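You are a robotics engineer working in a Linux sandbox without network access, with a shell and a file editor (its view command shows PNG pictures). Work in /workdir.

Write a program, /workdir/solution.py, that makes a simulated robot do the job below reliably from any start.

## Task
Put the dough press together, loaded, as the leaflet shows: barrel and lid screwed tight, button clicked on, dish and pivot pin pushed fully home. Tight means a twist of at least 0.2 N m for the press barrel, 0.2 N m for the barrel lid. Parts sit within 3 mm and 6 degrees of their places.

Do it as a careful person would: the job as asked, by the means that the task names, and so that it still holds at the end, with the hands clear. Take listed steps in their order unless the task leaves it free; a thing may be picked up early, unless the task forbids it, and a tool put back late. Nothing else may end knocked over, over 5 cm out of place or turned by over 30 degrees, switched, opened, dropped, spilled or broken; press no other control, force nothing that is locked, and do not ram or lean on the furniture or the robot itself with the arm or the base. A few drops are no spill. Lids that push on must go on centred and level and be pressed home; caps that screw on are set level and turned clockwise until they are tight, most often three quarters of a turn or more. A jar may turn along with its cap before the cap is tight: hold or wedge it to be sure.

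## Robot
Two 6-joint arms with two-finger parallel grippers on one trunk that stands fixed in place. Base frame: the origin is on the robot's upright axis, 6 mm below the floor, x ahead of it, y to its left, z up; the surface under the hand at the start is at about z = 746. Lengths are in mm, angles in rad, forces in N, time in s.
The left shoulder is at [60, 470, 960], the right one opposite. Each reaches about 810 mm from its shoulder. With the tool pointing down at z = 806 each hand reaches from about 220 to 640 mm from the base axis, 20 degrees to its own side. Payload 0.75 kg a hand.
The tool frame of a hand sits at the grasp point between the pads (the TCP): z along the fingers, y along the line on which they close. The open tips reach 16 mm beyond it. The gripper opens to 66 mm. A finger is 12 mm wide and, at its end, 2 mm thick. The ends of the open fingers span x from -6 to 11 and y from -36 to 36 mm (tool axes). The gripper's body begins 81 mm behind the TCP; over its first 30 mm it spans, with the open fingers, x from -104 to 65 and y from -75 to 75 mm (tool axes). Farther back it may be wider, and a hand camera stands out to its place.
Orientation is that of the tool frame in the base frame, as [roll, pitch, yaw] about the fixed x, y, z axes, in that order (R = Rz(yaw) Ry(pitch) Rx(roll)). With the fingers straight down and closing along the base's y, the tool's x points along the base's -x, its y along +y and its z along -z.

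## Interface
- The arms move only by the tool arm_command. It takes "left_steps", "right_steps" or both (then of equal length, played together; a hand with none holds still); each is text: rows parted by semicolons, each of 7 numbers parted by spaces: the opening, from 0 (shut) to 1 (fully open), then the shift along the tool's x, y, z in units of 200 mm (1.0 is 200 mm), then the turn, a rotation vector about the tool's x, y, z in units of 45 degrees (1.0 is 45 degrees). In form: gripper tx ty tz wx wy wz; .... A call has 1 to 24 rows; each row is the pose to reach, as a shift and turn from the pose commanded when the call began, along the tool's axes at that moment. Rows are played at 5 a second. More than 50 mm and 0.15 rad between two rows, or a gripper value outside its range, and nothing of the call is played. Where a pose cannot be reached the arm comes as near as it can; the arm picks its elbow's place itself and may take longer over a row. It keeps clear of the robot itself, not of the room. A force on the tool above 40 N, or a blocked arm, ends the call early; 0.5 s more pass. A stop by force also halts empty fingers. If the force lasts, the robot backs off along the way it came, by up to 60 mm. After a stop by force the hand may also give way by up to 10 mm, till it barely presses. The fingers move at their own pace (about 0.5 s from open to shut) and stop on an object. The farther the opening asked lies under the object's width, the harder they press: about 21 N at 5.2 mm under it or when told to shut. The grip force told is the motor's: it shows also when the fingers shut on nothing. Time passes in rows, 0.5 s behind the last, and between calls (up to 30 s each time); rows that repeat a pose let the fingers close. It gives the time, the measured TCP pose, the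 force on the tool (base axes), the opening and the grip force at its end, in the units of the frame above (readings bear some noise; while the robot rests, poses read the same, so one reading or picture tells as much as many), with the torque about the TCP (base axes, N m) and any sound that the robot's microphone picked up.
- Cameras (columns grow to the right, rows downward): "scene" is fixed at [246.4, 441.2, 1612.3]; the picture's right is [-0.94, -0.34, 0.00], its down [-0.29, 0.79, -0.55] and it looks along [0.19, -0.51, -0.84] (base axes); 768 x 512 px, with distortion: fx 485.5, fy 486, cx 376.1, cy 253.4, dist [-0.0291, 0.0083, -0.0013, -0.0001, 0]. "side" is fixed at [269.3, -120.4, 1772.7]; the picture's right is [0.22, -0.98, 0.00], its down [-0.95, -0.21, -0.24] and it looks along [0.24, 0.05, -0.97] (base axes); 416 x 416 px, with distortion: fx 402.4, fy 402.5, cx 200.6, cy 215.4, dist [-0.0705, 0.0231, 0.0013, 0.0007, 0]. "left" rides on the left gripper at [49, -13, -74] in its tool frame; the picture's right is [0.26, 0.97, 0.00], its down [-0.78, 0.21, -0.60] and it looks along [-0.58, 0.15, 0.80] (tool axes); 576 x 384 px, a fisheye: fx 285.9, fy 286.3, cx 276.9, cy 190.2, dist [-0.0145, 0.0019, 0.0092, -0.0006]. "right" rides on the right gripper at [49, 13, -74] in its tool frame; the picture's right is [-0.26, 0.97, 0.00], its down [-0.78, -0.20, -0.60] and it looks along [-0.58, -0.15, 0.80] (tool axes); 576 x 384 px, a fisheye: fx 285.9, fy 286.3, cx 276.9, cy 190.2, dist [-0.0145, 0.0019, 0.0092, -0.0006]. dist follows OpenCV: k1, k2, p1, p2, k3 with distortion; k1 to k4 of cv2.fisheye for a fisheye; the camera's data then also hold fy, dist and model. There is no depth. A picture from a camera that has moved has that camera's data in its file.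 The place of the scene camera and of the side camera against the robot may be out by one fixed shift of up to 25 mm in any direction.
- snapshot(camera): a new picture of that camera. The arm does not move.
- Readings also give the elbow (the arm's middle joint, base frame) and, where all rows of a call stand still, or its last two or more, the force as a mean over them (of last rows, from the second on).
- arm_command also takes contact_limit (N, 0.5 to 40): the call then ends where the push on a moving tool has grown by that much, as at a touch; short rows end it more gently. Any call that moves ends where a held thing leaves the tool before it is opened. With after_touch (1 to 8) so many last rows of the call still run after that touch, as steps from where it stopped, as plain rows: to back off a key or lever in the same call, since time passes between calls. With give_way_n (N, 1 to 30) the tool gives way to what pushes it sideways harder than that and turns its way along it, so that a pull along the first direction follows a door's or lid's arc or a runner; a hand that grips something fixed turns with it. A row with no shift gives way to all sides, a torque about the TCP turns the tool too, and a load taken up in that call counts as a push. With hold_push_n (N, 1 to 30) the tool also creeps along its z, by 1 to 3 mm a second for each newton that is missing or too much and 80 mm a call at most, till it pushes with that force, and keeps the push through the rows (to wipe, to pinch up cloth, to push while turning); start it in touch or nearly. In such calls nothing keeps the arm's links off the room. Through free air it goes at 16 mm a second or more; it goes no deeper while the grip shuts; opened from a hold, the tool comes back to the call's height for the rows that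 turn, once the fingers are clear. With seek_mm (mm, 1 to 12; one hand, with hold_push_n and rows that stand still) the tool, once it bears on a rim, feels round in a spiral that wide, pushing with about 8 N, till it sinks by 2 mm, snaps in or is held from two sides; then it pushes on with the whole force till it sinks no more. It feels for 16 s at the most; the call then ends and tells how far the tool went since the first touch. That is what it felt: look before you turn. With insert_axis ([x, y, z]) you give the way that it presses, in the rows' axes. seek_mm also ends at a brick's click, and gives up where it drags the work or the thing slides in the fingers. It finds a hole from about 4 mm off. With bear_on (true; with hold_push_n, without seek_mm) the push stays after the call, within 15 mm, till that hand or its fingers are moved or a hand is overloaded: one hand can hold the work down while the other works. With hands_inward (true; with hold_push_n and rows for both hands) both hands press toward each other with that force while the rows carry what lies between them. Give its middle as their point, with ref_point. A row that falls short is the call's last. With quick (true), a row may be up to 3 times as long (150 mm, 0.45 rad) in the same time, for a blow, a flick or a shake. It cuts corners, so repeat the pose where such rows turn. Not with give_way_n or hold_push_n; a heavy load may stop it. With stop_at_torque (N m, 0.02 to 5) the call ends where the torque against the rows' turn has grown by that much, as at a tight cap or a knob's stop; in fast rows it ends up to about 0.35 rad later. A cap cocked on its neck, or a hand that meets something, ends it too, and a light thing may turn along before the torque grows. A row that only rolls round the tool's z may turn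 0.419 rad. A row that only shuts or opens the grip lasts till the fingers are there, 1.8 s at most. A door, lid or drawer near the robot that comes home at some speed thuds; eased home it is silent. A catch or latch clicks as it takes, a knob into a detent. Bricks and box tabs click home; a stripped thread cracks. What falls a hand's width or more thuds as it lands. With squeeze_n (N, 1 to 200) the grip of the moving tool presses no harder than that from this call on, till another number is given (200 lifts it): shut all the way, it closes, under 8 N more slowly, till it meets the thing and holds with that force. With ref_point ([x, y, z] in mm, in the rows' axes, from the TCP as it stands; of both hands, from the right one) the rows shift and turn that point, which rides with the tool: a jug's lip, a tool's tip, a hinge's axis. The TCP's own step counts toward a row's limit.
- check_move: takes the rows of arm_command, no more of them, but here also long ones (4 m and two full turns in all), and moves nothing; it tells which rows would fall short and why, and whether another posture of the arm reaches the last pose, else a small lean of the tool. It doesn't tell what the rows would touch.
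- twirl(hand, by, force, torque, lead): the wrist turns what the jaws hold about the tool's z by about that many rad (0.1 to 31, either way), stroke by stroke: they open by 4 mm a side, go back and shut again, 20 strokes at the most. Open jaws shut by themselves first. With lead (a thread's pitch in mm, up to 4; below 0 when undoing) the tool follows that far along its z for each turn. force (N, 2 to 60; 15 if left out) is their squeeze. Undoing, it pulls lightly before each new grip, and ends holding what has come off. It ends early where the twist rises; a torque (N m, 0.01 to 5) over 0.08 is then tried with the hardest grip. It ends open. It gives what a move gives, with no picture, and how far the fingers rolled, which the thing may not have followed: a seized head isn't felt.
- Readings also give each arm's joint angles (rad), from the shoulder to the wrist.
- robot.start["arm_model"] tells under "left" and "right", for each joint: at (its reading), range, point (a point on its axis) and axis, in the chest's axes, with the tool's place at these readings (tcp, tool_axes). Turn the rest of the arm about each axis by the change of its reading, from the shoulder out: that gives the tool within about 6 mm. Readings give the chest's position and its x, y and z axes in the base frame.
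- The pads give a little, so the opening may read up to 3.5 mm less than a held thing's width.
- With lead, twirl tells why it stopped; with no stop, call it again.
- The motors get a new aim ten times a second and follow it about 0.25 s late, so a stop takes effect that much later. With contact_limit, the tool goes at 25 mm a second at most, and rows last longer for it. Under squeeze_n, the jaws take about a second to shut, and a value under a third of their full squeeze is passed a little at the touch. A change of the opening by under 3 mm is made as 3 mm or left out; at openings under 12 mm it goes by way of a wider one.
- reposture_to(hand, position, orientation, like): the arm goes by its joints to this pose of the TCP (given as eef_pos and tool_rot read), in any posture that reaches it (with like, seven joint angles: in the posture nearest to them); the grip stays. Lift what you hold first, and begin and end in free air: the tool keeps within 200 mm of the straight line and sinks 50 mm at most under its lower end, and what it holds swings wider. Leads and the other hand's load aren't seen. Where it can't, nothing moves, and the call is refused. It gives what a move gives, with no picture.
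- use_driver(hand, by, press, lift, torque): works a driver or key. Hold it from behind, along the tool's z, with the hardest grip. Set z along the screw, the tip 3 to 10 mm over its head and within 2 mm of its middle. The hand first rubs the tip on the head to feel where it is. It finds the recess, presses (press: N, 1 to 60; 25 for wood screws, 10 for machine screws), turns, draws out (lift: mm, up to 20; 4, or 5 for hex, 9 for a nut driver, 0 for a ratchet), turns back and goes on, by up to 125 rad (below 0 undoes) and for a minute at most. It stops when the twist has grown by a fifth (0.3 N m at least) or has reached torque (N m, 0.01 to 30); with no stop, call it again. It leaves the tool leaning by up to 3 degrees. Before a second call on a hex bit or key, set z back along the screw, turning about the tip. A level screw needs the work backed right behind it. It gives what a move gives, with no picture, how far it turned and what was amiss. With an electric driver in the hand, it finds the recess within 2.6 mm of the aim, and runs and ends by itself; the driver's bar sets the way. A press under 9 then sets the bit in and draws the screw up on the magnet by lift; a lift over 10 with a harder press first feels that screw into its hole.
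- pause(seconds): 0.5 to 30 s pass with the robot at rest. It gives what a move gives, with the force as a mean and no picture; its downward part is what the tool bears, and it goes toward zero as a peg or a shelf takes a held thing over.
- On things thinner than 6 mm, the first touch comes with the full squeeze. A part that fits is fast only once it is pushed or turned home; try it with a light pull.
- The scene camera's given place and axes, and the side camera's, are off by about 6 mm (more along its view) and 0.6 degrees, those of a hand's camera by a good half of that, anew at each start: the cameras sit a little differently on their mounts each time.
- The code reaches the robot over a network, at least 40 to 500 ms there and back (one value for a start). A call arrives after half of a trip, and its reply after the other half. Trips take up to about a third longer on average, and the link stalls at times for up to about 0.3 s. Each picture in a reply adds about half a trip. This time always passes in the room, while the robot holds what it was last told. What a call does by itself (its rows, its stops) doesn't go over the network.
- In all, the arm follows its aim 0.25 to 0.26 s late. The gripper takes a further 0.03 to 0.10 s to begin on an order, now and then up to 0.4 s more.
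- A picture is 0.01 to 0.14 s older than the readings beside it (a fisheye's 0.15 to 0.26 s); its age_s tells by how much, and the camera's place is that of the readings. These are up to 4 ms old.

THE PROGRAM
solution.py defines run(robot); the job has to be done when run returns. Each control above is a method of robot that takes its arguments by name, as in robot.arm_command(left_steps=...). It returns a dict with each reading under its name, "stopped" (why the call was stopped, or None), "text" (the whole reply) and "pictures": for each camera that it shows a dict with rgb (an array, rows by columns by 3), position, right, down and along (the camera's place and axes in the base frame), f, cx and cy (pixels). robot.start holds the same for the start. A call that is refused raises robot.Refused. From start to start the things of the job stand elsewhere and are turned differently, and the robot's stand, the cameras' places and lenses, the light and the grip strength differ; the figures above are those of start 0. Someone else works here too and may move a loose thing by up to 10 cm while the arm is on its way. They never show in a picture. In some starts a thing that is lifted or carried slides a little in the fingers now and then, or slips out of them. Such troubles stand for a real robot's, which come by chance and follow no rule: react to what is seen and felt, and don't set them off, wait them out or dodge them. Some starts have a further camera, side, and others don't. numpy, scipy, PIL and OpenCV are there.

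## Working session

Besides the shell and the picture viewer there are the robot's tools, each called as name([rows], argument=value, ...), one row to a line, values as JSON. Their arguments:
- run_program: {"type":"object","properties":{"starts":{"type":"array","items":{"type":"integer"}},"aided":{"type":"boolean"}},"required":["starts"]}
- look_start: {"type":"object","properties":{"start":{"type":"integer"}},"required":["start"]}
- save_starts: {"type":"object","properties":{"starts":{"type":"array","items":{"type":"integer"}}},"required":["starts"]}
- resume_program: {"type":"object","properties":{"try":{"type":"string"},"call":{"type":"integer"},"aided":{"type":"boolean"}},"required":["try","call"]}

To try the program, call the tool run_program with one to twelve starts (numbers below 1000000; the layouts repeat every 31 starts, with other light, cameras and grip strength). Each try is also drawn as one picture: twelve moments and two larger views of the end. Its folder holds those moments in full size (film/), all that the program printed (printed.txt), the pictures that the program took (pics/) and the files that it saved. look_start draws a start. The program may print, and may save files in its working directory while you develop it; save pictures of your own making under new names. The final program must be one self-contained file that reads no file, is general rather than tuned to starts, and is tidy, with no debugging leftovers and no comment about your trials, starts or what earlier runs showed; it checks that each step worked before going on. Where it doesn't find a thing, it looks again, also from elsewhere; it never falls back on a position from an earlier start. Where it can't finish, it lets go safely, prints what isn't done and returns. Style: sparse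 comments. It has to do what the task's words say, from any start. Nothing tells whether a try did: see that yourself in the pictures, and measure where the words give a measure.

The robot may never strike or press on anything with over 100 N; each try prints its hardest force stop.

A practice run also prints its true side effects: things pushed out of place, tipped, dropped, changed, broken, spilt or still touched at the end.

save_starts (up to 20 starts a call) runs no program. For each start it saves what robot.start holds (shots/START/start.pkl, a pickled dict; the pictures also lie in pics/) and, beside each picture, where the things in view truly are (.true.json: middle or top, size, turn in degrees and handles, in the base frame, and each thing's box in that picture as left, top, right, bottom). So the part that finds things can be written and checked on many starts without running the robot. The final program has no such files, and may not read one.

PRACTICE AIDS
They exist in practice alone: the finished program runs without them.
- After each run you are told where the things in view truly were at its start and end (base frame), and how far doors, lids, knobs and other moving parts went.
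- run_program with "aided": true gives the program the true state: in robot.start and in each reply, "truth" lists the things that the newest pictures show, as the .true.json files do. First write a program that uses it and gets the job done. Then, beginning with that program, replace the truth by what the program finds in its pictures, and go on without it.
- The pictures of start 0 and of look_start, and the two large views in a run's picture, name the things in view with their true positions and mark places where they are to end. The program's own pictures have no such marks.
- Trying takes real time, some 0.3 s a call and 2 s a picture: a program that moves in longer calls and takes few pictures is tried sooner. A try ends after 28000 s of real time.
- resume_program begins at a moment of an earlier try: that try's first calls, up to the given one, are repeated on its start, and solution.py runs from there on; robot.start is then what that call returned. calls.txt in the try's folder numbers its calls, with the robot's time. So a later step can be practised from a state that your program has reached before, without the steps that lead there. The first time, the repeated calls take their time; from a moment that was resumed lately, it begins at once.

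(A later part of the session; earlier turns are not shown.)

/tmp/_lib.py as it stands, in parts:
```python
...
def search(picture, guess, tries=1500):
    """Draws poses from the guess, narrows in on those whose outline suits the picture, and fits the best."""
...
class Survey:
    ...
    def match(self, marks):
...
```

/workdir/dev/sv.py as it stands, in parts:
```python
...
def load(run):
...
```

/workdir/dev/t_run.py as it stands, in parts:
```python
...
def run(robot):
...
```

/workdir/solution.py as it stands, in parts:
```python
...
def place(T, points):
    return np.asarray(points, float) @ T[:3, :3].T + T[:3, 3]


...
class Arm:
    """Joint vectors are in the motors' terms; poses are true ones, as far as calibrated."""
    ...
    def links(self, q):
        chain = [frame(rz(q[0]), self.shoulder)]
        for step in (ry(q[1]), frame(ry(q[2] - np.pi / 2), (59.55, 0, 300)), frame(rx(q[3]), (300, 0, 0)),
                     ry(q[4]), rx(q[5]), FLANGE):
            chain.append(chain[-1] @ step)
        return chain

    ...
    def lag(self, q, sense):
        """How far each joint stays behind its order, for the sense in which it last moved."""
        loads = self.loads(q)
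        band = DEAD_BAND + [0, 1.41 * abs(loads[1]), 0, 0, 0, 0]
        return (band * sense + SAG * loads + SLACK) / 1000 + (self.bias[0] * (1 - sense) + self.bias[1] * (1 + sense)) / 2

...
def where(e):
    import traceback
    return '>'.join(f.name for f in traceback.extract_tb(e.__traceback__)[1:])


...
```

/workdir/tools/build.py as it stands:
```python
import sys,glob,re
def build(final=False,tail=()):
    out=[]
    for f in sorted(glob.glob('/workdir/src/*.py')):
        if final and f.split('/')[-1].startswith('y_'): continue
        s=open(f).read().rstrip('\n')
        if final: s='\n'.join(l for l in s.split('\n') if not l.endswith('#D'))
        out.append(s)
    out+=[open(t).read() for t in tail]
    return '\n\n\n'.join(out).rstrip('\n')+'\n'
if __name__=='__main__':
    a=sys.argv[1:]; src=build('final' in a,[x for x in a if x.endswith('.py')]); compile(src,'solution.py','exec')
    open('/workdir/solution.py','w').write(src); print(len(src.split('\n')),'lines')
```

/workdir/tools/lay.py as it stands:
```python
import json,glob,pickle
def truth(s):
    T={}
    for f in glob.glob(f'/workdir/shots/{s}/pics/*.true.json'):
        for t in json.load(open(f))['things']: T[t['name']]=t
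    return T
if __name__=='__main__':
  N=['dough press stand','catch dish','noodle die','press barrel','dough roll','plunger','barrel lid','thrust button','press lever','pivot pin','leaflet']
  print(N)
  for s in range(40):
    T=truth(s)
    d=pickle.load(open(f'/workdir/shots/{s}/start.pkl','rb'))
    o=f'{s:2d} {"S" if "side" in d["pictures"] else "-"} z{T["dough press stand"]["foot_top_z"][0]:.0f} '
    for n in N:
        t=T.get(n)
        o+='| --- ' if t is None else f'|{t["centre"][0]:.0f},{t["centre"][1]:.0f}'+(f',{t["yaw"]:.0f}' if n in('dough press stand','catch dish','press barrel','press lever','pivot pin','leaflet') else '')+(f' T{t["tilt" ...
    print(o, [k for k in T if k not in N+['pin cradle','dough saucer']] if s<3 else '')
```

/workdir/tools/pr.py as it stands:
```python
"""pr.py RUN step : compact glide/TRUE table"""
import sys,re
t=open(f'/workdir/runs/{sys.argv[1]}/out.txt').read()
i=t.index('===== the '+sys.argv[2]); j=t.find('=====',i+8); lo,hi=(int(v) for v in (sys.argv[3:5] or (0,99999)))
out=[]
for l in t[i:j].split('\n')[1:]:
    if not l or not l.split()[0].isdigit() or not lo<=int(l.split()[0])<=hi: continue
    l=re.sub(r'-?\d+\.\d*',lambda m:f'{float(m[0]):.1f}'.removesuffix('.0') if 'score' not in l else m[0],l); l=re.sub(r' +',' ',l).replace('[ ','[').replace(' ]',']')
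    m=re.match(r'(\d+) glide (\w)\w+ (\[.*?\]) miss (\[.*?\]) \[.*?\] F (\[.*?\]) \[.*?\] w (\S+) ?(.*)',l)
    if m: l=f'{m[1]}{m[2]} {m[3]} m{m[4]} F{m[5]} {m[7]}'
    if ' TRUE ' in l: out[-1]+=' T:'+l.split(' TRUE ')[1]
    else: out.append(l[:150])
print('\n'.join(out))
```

```bash
cd /workdir && cat > tools/zbias.py <<'E'
"""zbias.py RUNGLOB : believed minus true shortfall at the end of each feed"""
import sys,re,glob,collections
foot=dict(die=65.3,barrel=62,dough=80,plunger=120.5,lid=133,button=169.3)
res=collections.defaultdict(list)
for d in sorted(glob.glob(f'/workdir/runs/{sys.argv[1]}')):
    L=open(d+'/out.txt').read().split('\n'); n=0
    for i,l in enumerate(L):
        m=re.match(r'(\d+) feed (\S+)',l)
        if not m: continue
        n+=1
        if any(' feed ' in x for x in L[i+1:i+5]): continue
        t=re.match(r'\d+ TRUE (\w+) .*\[\s*(\S+)\s+\S+\s*\]$',L[i+1])
        if t and t[1] in foot: res[t[1]].append(f'{d.split("start")[1]}:{float(m[2]):.1f}/{float(t[2])-foot[t[1]]:.0f}({n})')
        n=0
for k,v in res.items(): print(k,*v)
E
python3 tools/zbias.py '027_*'; cat src/c_hand.py | head -22; python3 tools/pr.py 027_start3 barrel 215 236 | cut -c1-200; python3 tools/pr.py 027_start1 die 158 163 | cut -c1-160
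```

```text
die 1:0.9/1(1) 10:0.1/1(1) 2:3.5/3(15) 2:1.1/1(1) 3:0.4/1(1) 5:0.7/-65(1) 6:0.6/-0(1)
barrel 1:6.7/6(4) 10:3.5/4(4) 10:7.4/7(2) 2:2.1/0(4) 2:7.3/7(4) 3:7.4/7(2) 3:7.0/7(2) 5:5.0/4(4) 5:18.7/6(16) 5:6.0/6(8) 6:6.9/6(2)
dough 1:29.6/31(5) 10:29.8/33(5) 2:31.9/34(6) 3:32.6/35(5) 5:32.4/35(7) 6:33.2/33(5)
plunger 1:3.0/2(5) 10:-0.0/0(9) 2:2.8/0(7) 3:2.4/2(4) 5:3.3/0(8) 6:3.2/2(6)
lid 1:4.6/5(7) 10:4.0/5(9) 2:5.0/5(5) 3:4.7/5(8) 5:4.2/3(8) 6:4.9/4(6)
button 1:0.9/1(2) 10:3.2/3(1) 2:2.7/2(2) 3:0.8/-0(2) 5:3.0/2(1) 6:3.5/2(2)
# ---------------------------------------------------------------- the hand

# Cross-sections of a finger in the tool frame: z, x from, x to, y from, y to (y beyond its pad).
FINGER = np.array([(16, -1.1, 8.3, 0, 2.5), (-25, -15.7, 17, 3.8, 19.7), (-54, -27, 27, 7, 28), (-81, -27, 27, 7, 30)])
FINGER_EDGES = [((-1.8, .06, 14), (-23.9, 6.1, -48), (-1, 0, 0)), ((.8, -.13, 16), (6.4, -.13, 16), (0, 0, 1)),
                ((7.51, 4.67, -28), (10.04, 6.13, -41.5), (-1, 0, 0)), ((11.6, 6.47, -44.3), (17.9, 7.4, -51.1), (-1, 0, 0)),
                ((4, 7.52, -55.44), (16, 7.52, -55.44), (0, 0, 1)), ((9.17, 3.74, 13), (16.92, 19.66, -25), (1, 1, 0))]
PALM = [((-25, 30), (-75, 75), (-105, -81)), ((-110, -25), (-25, 25), (-145, -81)),
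        ((30, 65), (-28, 28), (-100, -70)), ((-33, 33), (-30, 30), (-220, -105))]
OPEN = 66.
PAD = shift(3.6, 0, 11)


def finger_sections(opening, side, heights):
    x0, x1, y0, y1 = (np.interp(-np.array(heights), -FINGER[:, 0], FINGER[:, i]) for i in range(1, 5))
    return np.concatenate([np.c_[x, side * (y + opening / 2), heights] for x in (x0, (x0 + x1) / 2, x1) for y in (y0, y1)])


def finger_edges(opening):
    return [Wire('dark', *((np.array(ends) + [0, opening / 2, 0]) * [1, side, 1]), np.array(away) * [1, side, 1])
            for *ends, away in FINGER_EDGES for side in (-1, 1)]

215 grip left 66 66 0 
217 grip left 66 66 0.1 
218l [401.8 80.6 938.7] m[0.3 -0.1 0.3] F[-1 1.3 -4.7] 
218 ASIDE barrel right -> [265 -15 776.5] cost 6.3 tried 15
219 travel left [380 440 977.8] q [-0.1 -0.2 2.1 0.1 1.1 -0.1] vias 0 miss [0.9 -1.3 0.1] w 66 
221 travel right [391.3 82.7 904.2] q [1.3 1.1 0.6 -0.9 1.4 -1.6] vias 1 miss [-0.3 1.5 0.4] w 65.7 
222 fit ['barrel'] score 0.75 n 175 moved [-0.21 -0.77 1.64] [0.03 0.27 -0.]
223r [391.1 81.9 899.8] m[-0.7 0.2 -0.5] F[5.5 18.8 -2.1] 
224r [391.1 81.9 868.8] m[0.3 -0.3 -3] F[-0.2 0.3 2.2] 
225r [391.1 81.9 860.8] m[0.1 -1.7 -2] F[-2.4 -6.1 2] 
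226 grip right 0 57 23.9 
227r [391.1 81.9 905.8] m[-1.4 -2.2 -31.3] F[5.2 15.6 -12.2] 
228 held barrel score 0.64 0.42 n 250 moved [1.96 0.08 -1.98] [0.54 0.95 0.78] wide 0.64 0.42 [1.96 0.07 -1.98] [0.54 0.95 0.81]
229 STOP stopped in row 2 (right hand): the force on the tool passed its limit at 40 N (the readings are from after the stop); the commanded pose is n
229 TROUBLE Stopped('the right arm stopped: stopped in row 2 (right hand): the force on the tool passed its limit at 40 N (the readings are from after
230l [380 440 977.8] m[0.5 0.2 5.5] F[6.5 -1.9 1.5] 
230 ASIDE barrel right -> [265 -15 776.5] cost 1.3 tried 0
232 STOP stopped in row 5 (right hand): the force on the tool passed its limit at 40 N (the readings are from after the stop); the commanded pose is n
232 TROUBLE Stopped('the right arm stopped: stopped in row 5 (right hand): the force on the tool passed its limit at 40 N (the readings are from after
233l [380 440 977.8] m[0.7 -0.3 5.2] F[-1 0.9 4.3] 
233 ASIDE barrel right -> [265 -15 776.5] cost 1.3 tried 0
236 travel right [265.1 -23.8 832.1] q [1 0.4 1.9 1 0.4 -1.4] vias 1 miss [-0.5 -3.7 -3.4] w 56.4 
159 FETCH die left tilt 15 cost 0.6 seat 0.2 0.2
160 travel right [380 -440 963.3] q [0.1 -0.2 2.1 0.1 1.1 0.2] vias 0 miss [1.2 1.1 1.4] w 65.9 
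161 travel left [254.5 100.5 798.8] q [-1.1 0.6 1.6 -0 1.2 -0.2] vias 0 miss [1.2 -0.3 0.7] w 65.9 
162 fit ['die'] score 0.06 n 17 moved [8. -3.21 -0.09] [-0. 0.01 0.04]
162 TROUBLE Trouble('the die is not where it was') seat_die>lower>fetch>pick>take_hold
163l [254.5 100.5 798.8] m[0.2 0.5 -0.3] F[0.5 -1.7 2.1] 
```

```bash
cd /workdir && cat tools/L.py | head -20; cat > dev/payload.py <<'E'
import sys,re,pickle,glob,numpy as np,collections
sys.path.insert(0,'/workdir')
import subprocess; subprocess.run('python3 tools/build.py dev/t_run.py',shell=True,capture_output=True)
from solution import *
class R: start=pickle.load(open('/workdir/shots/0/start.pkl','rb'))
arms={s:Arm(R,s) for s in ('left','right')}
data=collections.defaultdict(list)
for d in sorted(glob.glob('runs/02[57]_*')):
    log=[l for l in pickle.load(open(d+'/log.pkl','rb')) if l[0]=='move']
    T=open(d+'/out.txt').read().split('\n'); held=None; tr=[]
    for l in T:
        m=re.match(r'\d+ +held (\w+)',l)
        if m: held=m[1]
        if re.match(r'\d+ grip \w+ [1-9]',l) or 'left the tool' in l: held=None
        m=re.match(r'\d+ travel (\w+) .* q \[(.*?)\].* w (\S+)',l)
        if m: tr.append((m[1],np.array(m[2].split(),float),held if float(m[3])<62 else None))
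    k=0
    for side,q,held in tr:
        for j in range(k,len(log)):
            l=log[j]
            if l[1]==side and abs(l[4]-q).max()<.05 and len(l[3])>3: k=j+1; break
        else: continue
        a=arms[side]; o=l[3]; sense=np.sign(o[-1]-o[-4]); ok=abs(o[-1]-o[-4])>.01
        res=o[-1]-l[4]-a.lag(l[4],sense)
        chain=np.array(a.links(l[4])); axes=chain[range(6),:3,(2,1,1,0,1,0)]; r=place(chain[-1],(0,0,11))-chain[:6,:3,3]
        tau=(r[:,0]*axes[:,1]-r[:,1]*axes[:,0])/1000
        data[held].append((d,side,np.where(ok,res,np.nan),tau,sense))
base={}
for key in {(x[0],x[1]) for x in data[None]}:
    X=[x for x in data[None] if x[:2]==key]; r=np.array([x[2] for x in X]); s=np.array([x[4] for x in X])
    base[key]=[np.nanmedian(np.where(s==v,r,np.nan),0) for v in (-1,1)]
for h,X in data.items():
    r=np.array([x[2]-np.where(x[4]<0,*base[x[:2]]) for x in X])*1000; t=np.array([x[3] for x in X]); t=np.where(np.isnan(r),np.nan,t)
    k=np.nansum(r*t,0)/(np.nansum(t*t,0)+1e-9)
    print(h,len(X),k[1:5].round(0),'res',np.nanstd(r-k*t,0)[1:5].round(1))
E
python3 dev/payload.py 2>&1 | tail -12
```

```text
import os; os.environ['OMP_NUM_THREADS']=os.environ['OPENBLAS_NUM_THREADS']='1'
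import sys,pickle,glob,json,time; sys.path[:0]=['/workdir/tools']
import build as _b
_s=_b.build(); open('/tmp/_lib.py','w').write(_s); exec(compile(_s,'/tmp/_lib.py','exec'),globals())
from mont import mont
from lay import truth
np.set_printoptions(precision=2,suppress=True,linewidth=170)
def snaps(run): return [l for l in pickle.load(open(glob.glob(f'/workdir/runs/{run}*')[0]+'/log.pkl','rb')) if l[0]=='snap']
def rpose(r,h): return frame(Rotation.from_euler('xyz',r[h+'_tool_rot']).as_matrix(),r[h+'_eef_pos'])
def draw(pic,fits,sc=3,box=None,size=None,flip=True):
    fits=fits if isinstance(fits,list) else [fits]
    U=np.concatenate([(f.outline if hasattr(f,'outline') else f).pixels for f in fits]+[np.zeros((0,2))])
    if box is None: box=(*np.maximum(U.min(0)-10,0),*np.minimum(U.max(0)+10,pic.size)) if len(U) else (0,0,*pic.size)
    if size: sc=size/max(box[2]-box[0],box[3]-box[1])
    im=cv2.resize((255*(pic.data['rgb'][:,:,::-1]/255.)**.7).astype(np.uint8),None,fx=sc,fy=sc,interpolation=cv2.INTER_CUBIC)
    for f in fits:
        o=f.outline if hasattr(f,'outline') else f
        for j,(u,kd) in enumerate(zip(o.pixels,o.kind)):
            good=hasattr(f,'miss') and len(f.miss)==len(o.pixels) and abs(f.miss[j])<1.2 and f.trust[j]>.08
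            cv2.circle(im,tuple(int(v) for v in (u+.5)*sc*16-8),16,((0,255,0) if kd!='crease' else (255,255,0)) if good else (255,0,255),-1,cv2.LINE_AA,4)
numpy/lib/_nanfunctions_impl.py:2015: RuntimeWarning: Degrees of freedom <= 0 for slice.
  var = nanvar(a, axis=axis, dtype=dtype, out=out, ddof=ddof,
None 1679 [-0. -0. -6. -4.] res [2.7 3.9 3.6 3.6]
lever 16 [-11.  -7.  55. -57.] res [3.6 2.  0.5 5.2]
die 28 [-3.  0. 48.  8.] res [2.6 5.2 1.5 4.2]
plunger 14 [  -2.   -5. 1495.    3.] res [2.5 3.5 0.  2.9]
dish 21 [ 3.  4.  0. 72.] res [5.  2.7 nan 3.5]
button 12 [-0.  5.  0. -4.] res [2.9 4.4 nan 4. ]
lid 8 [ -6.  -9.   0. -34.] res [4.5 5.4 nan 5.1]
barrel 20 [-14. -10. -76.  -6.] res [4.3 2.5 1.8 4.2]
dough 6 [ -4. -12.   0.  -6.] res [2.2 0.  nan 7.1]
pin 4 [   3.   -8. 2976.   31.] res [1.6 3.3 0.1 4.4]
```

```bash
cd /workdir && for s in 1 2 5 6 10; do grep -B4 -A2 TIGHTEN runs/027_start$s/out.txt > /dev/null; python3 - <<E
import re
L=open('runs/027_start$s/out.txt').read().split('\n')
for i,l in enumerate(L):
    if 'TIGHTEN' in l:
        prev=[x for x in L[:i] if 'TRUE' in x][-2:]; nxt=[x for x in L[i:] if 'TRUE' in x][:2]
        g=[x for x in L[:i] if ' grip ' in x][-1].split()[-2:]
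        f=lambda p:(re.search(r'yaw (\S+)',p[0])[1],re.sub(r' +',' ',p[1].split('stand')[1].split('tilt')[0]))
        print($s,prev[0].split()[2],*f(prev),'->',*f(nxt),g)
E
done; python3 - <<'E'
import pickle,numpy as np
from scipy.spatial.transform import Rotation as R
np.set_printoptions(precision=2,suppress=True,linewidth=200)
for s in (6,1):
    log=[l for l in pickle.load(open(f'/workdir/runs/027_start{s}/log.pkl','rb')) if l[0]=='move']
    idx=[i for i,l in enumerate(log) if len(l[3])==2 and i and abs(l[3][-1][5]-log[i-1][3][-1][5]-.03)<1e-6]
    for i in idx[-7:]:
        l=log[i]; r=l[5]; h=l[1]; z=R.from_euler('xyz',r[h+'_tool_rot']).as_matrix()[:,2]
        print(s,i,'lag',(l[3][-1]-l[4])*1000,'q6 %.3f'%l[4][5],'tw %.2f'%(z@r[h+'_moment']),r[h+'_moment'],r[h+'_gripper_width'],r[h+'_finger_force'])
E
```

```text
1 barrel -160  [420.6 80.8 734. ] -69.00  -> 126  [420.6 81.8 734. ] -69.00  ['57.10', '33.00']
1 lid 110  [420.6 81.8 734. ] -69.00  -> 36  [419.6 81.8 734. ] -69.00  ['56.30', '33.20']
2 barrel 22  [408.32 46.73 747. ] -58.00  -> -50  [408.7 46.86 747. ] -59.00  ['57.00', '32.90']
2 lid 67  [407.32 47.73 747. ] -58.00  -> -6  [407.32 47.73 747. ] -58.00  ['57.20', '32.80']
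5 barrel 115  [420.66 89.05 744. ] -39.00  -> 40  [420.66 89.05 744. ] -39.00  ['56.80', '22.50']
5 lid 172  [419.98 89.29 744. ] -40.00  -> 96  [419.98 90.29 744. ] -40.00  ['56.00', '23.60']
6 barrel -7  [399.66 54.05 741. ] -39.00  -> -87  [399.66 54.05 741. ] -39.00  ['57.30', '25.10']
6 lid 164  [398.66 55.05 741. ] -39.00  -> 98  [398.66 55.05 741. ] -39.00  ['57.30', '24.80']
10 barrel -38  [384.2 46.98 748. ] -73.00  -> -128  [384.2 46.98 748. ] -73.00  ['56.20', '33.20']
10 barrel -106  [382.8 47.94 748. ] -72.00  -> 176  [382.8 47.94 748. ] -72.00  ['56.20', '33.70']
10 lid 112  [382.8 47.94 748. ] -72.00  -> 35  [382.8 47.94 748. ] -72.00  ['55.80', '32.90']
6 284 lag [ 0.11 -0.43  0.42  0.8  -0.65 49.86] q6 0.516 tw -0.40 [-0.17, -0.06, 0.41] 57.3 25.0
6 410 lag [ 0.14  0.49 -0.86  0.23  2.39 35.99] q6 0.294 tw -0.29 [0.17, 0.1, 0.28] 57.3 24.6
6 411 lag [-0.19  1.04 -2.54 -0.84  2.02 23.81] q6 0.337 tw -0.11 [0.23, 0.04, 0.1] 57.0 23.2
6 412 lag [ 0.05 -0.05 -1.59 -0.12  1.99 31.93] q6 0.359 tw -0.14 [0.19, 0.06, 0.13] 56.6 23.3
6 413 lag [ 0.55  0.51 -2.91 -1.14  3.86 30.48] q6 0.390 tw -0.15 [0.18, 0.05, 0.14] 56.3 22.5
6 414 lag [ 0.06 -0.5  -1.12  0.17  1.92 23.84] q6 0.427 tw -0.13 [0.15, 0.03, 0.12] 56.0 21.5
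6 415 lag [ 1.    0.13 -2.2  -1.98  2.79 42.07] q6 0.438 tw -0.29 [-0.09, 0.03, 0.29] 55.7 21.0
1 231 lag [ 0.28  0.34 -0.64 -0.4   0.37 55.53] q6 0.991 tw -0.43 [-0.28, -0.39, 0.4] 57.1 33.1
1 353 lag [ 0.32  0.7  -1.27 -0.16  1.42 45.4 ] q6 0.919 tw -0.32 [0.07, -0.21, 0.31] 55.6 30.9
1 354 lag [ 0.59 -0.13  0.2  -0.89 -0.22 44.78] q6 0.950 tw -0.33 [-0.25, -0.34, 0.31] 55.6 31.1
1 355 lag [ 1.11 -0.33  0.51 -2.29 -0.6  46.55] q6 0.978 tw -0.33 [0.08, -0.37, 0.32] 55.6 30.5
1 356 lag [ 0.83 -0.18  0.27 -1.53 -0.31 45.19] q6 1.010 tw -0.38 [0.01, -0.38, 0.36] 55.6 30.9
1 357 lag [ 0.69 -0.05  0.06 -0.76 -0.4  48.96] q6 1.036 tw -0.41 [-0.01, -0.42, 0.39] 55.6 31.1
1 358 lag [ 0.48  0.95 -1.4  -0.54  0.79 51.79] q6 1.063 tw -0.42 [-0.29, -0.26, 0.4] 55.6 31.2
```

```bash
cd /workdir && cat dev/e2.py | head -40; cat tools/ed.py | head -24
```

```text
def experiment(bench, arm, tool):
    peek(bench, arm, 'start')
    low = arm.line(tool, shift(z=-42) @ tool, 4)
    arm.follow(low + [low[-1], arm.aim]); peek(bench, arm, 42)
def ed(f,*pairs):
    p='/workdir/'+(f if '/' in f else __import__('glob').glob('/workdir/src/'+f+'*')[0][9:]); s=open(p).read()
    for a,b in zip(pairs[::2],pairs[1::2]):
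        if isinstance(a,tuple):
            i=s.index(a[0]); j=s.index(a[1],i) if a[1] else len(s); s=s[:i]+b+s[j:]
        else:
            assert s.count(a)==1,(f,s.count(a),a); s=s.replace(a,b)
    open(p,'w').write(s)
```

```bash
cd /workdir && cat dev/e1.py; grep -E "PEEK|peek|TRUE (button|plunger)" runs/033_start2/out.txt runs/034_start2/out.txt | sed -E 's/ +/ /g; s/runs.//; s/.out.txt//' | tail -28 | cut -c1-150
```

```text
def peek(bench, arm, label):
    bench.robot.snapshot(camera='scene'); z = TRUTH['dough press stand']['foot_top_z'][0]
    note('PEEK', label, 't', arm.reply['t'], 'tool', arm.tool()[2, 3] - z, 'F', arm.force, 'plunger', TRUTH['plunger']['foot_top_z'][0] - z, 'button', TRUTH['thrust button']['foot_top_z'][0] - z, arm.heard)


def click_button_on(bench):
    global press_home
    lower(bench, BUTTON, 4)
    press_home = lambda arm, *a: experiment(bench, arm, arm.tool(arm.aim))
    poke(bench, BUTTON, -UP, 5, 34, 50)
    peek(bench, bench.left, 'end')
    raise KeyError


STEPS['the button'] = click_button_on
033_start2:610 TRUE button [ 0.1 0.7 189. ] yaw -128 tilt 1 [180. 197.]
033_start2:611 TRUE button [ 0.5 -0.7 183. ] yaw -128 tilt 1 [174. 191.]
033_start2:612 TRUE button [ 0.5 -0.7 179. ] yaw -128 tilt 1 [170. 187.]
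033_start2:615 TRUE button [ 1.3 -1.2 179. ] yaw -128 tilt 1 [170. 187.]
033_start2:621 PEEK start t 1230.30 tool 206.05 F [ 1.5 -1. 2.9] plunger 119.00 button 170.00 
033_start2:623 PEEK 20 t 1232.50 tool 208.58 F [-2.6 3.2 -3.3] plunger 119.00 button 169.00 snap
033_start2:626 PEEK end t 1236.00 tool 245.02 F [-0.9 1.7 -4.7] plunger 120.00 button 170.00 
033_start2:627 TRUE plunger [ 0.1 0.7 148. ] yaw 29 tilt 0 [120. 177.]
033_start2:627 TRUE button [ 0.1 0.7 178. ] yaw -129 tilt 0 [170. 186.]
034_start2:610 TRUE button [ 1.5 1. 190. ] yaw -128 tilt 1 [181. 198.]
034_start2:611 TRUE button [ -0.4 -0.1 184. ] yaw -128 tilt 1 [175. 192.]
034_start2:612 TRUE button [ 0.5 -0.7 179. ] yaw -128 tilt 1 [171. 188.]
034_start2:615 TRUE button [ 0.5 -0.7 179. ] yaw -128 tilt 1 [171. 188.]
034_start2:621 PEEK start t 1229.80 tool 205.27 F [ 2.1 -2.8 5. ] plunger 120.00 button 171.00 
034_start2:623 PEEK 42 t 1234.00 tool 212.74 F [-2.8 4.1 -3.8] plunger 117.00 button 167.00 snap
034_start2:626 PEEK end t 1237.50 tool 244.25 F [-9.7 10.5 -4.3] plunger 118.00 button 167.00 
034_start2:627 TRUE plunger [ 0.1 0.7 146. ] yaw 29 tilt 0 [118. 175.]
034_start2:627 TRUE button [ 0.1 0.7 175. ] yaw -128 tilt 0 [167. 183.]
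```

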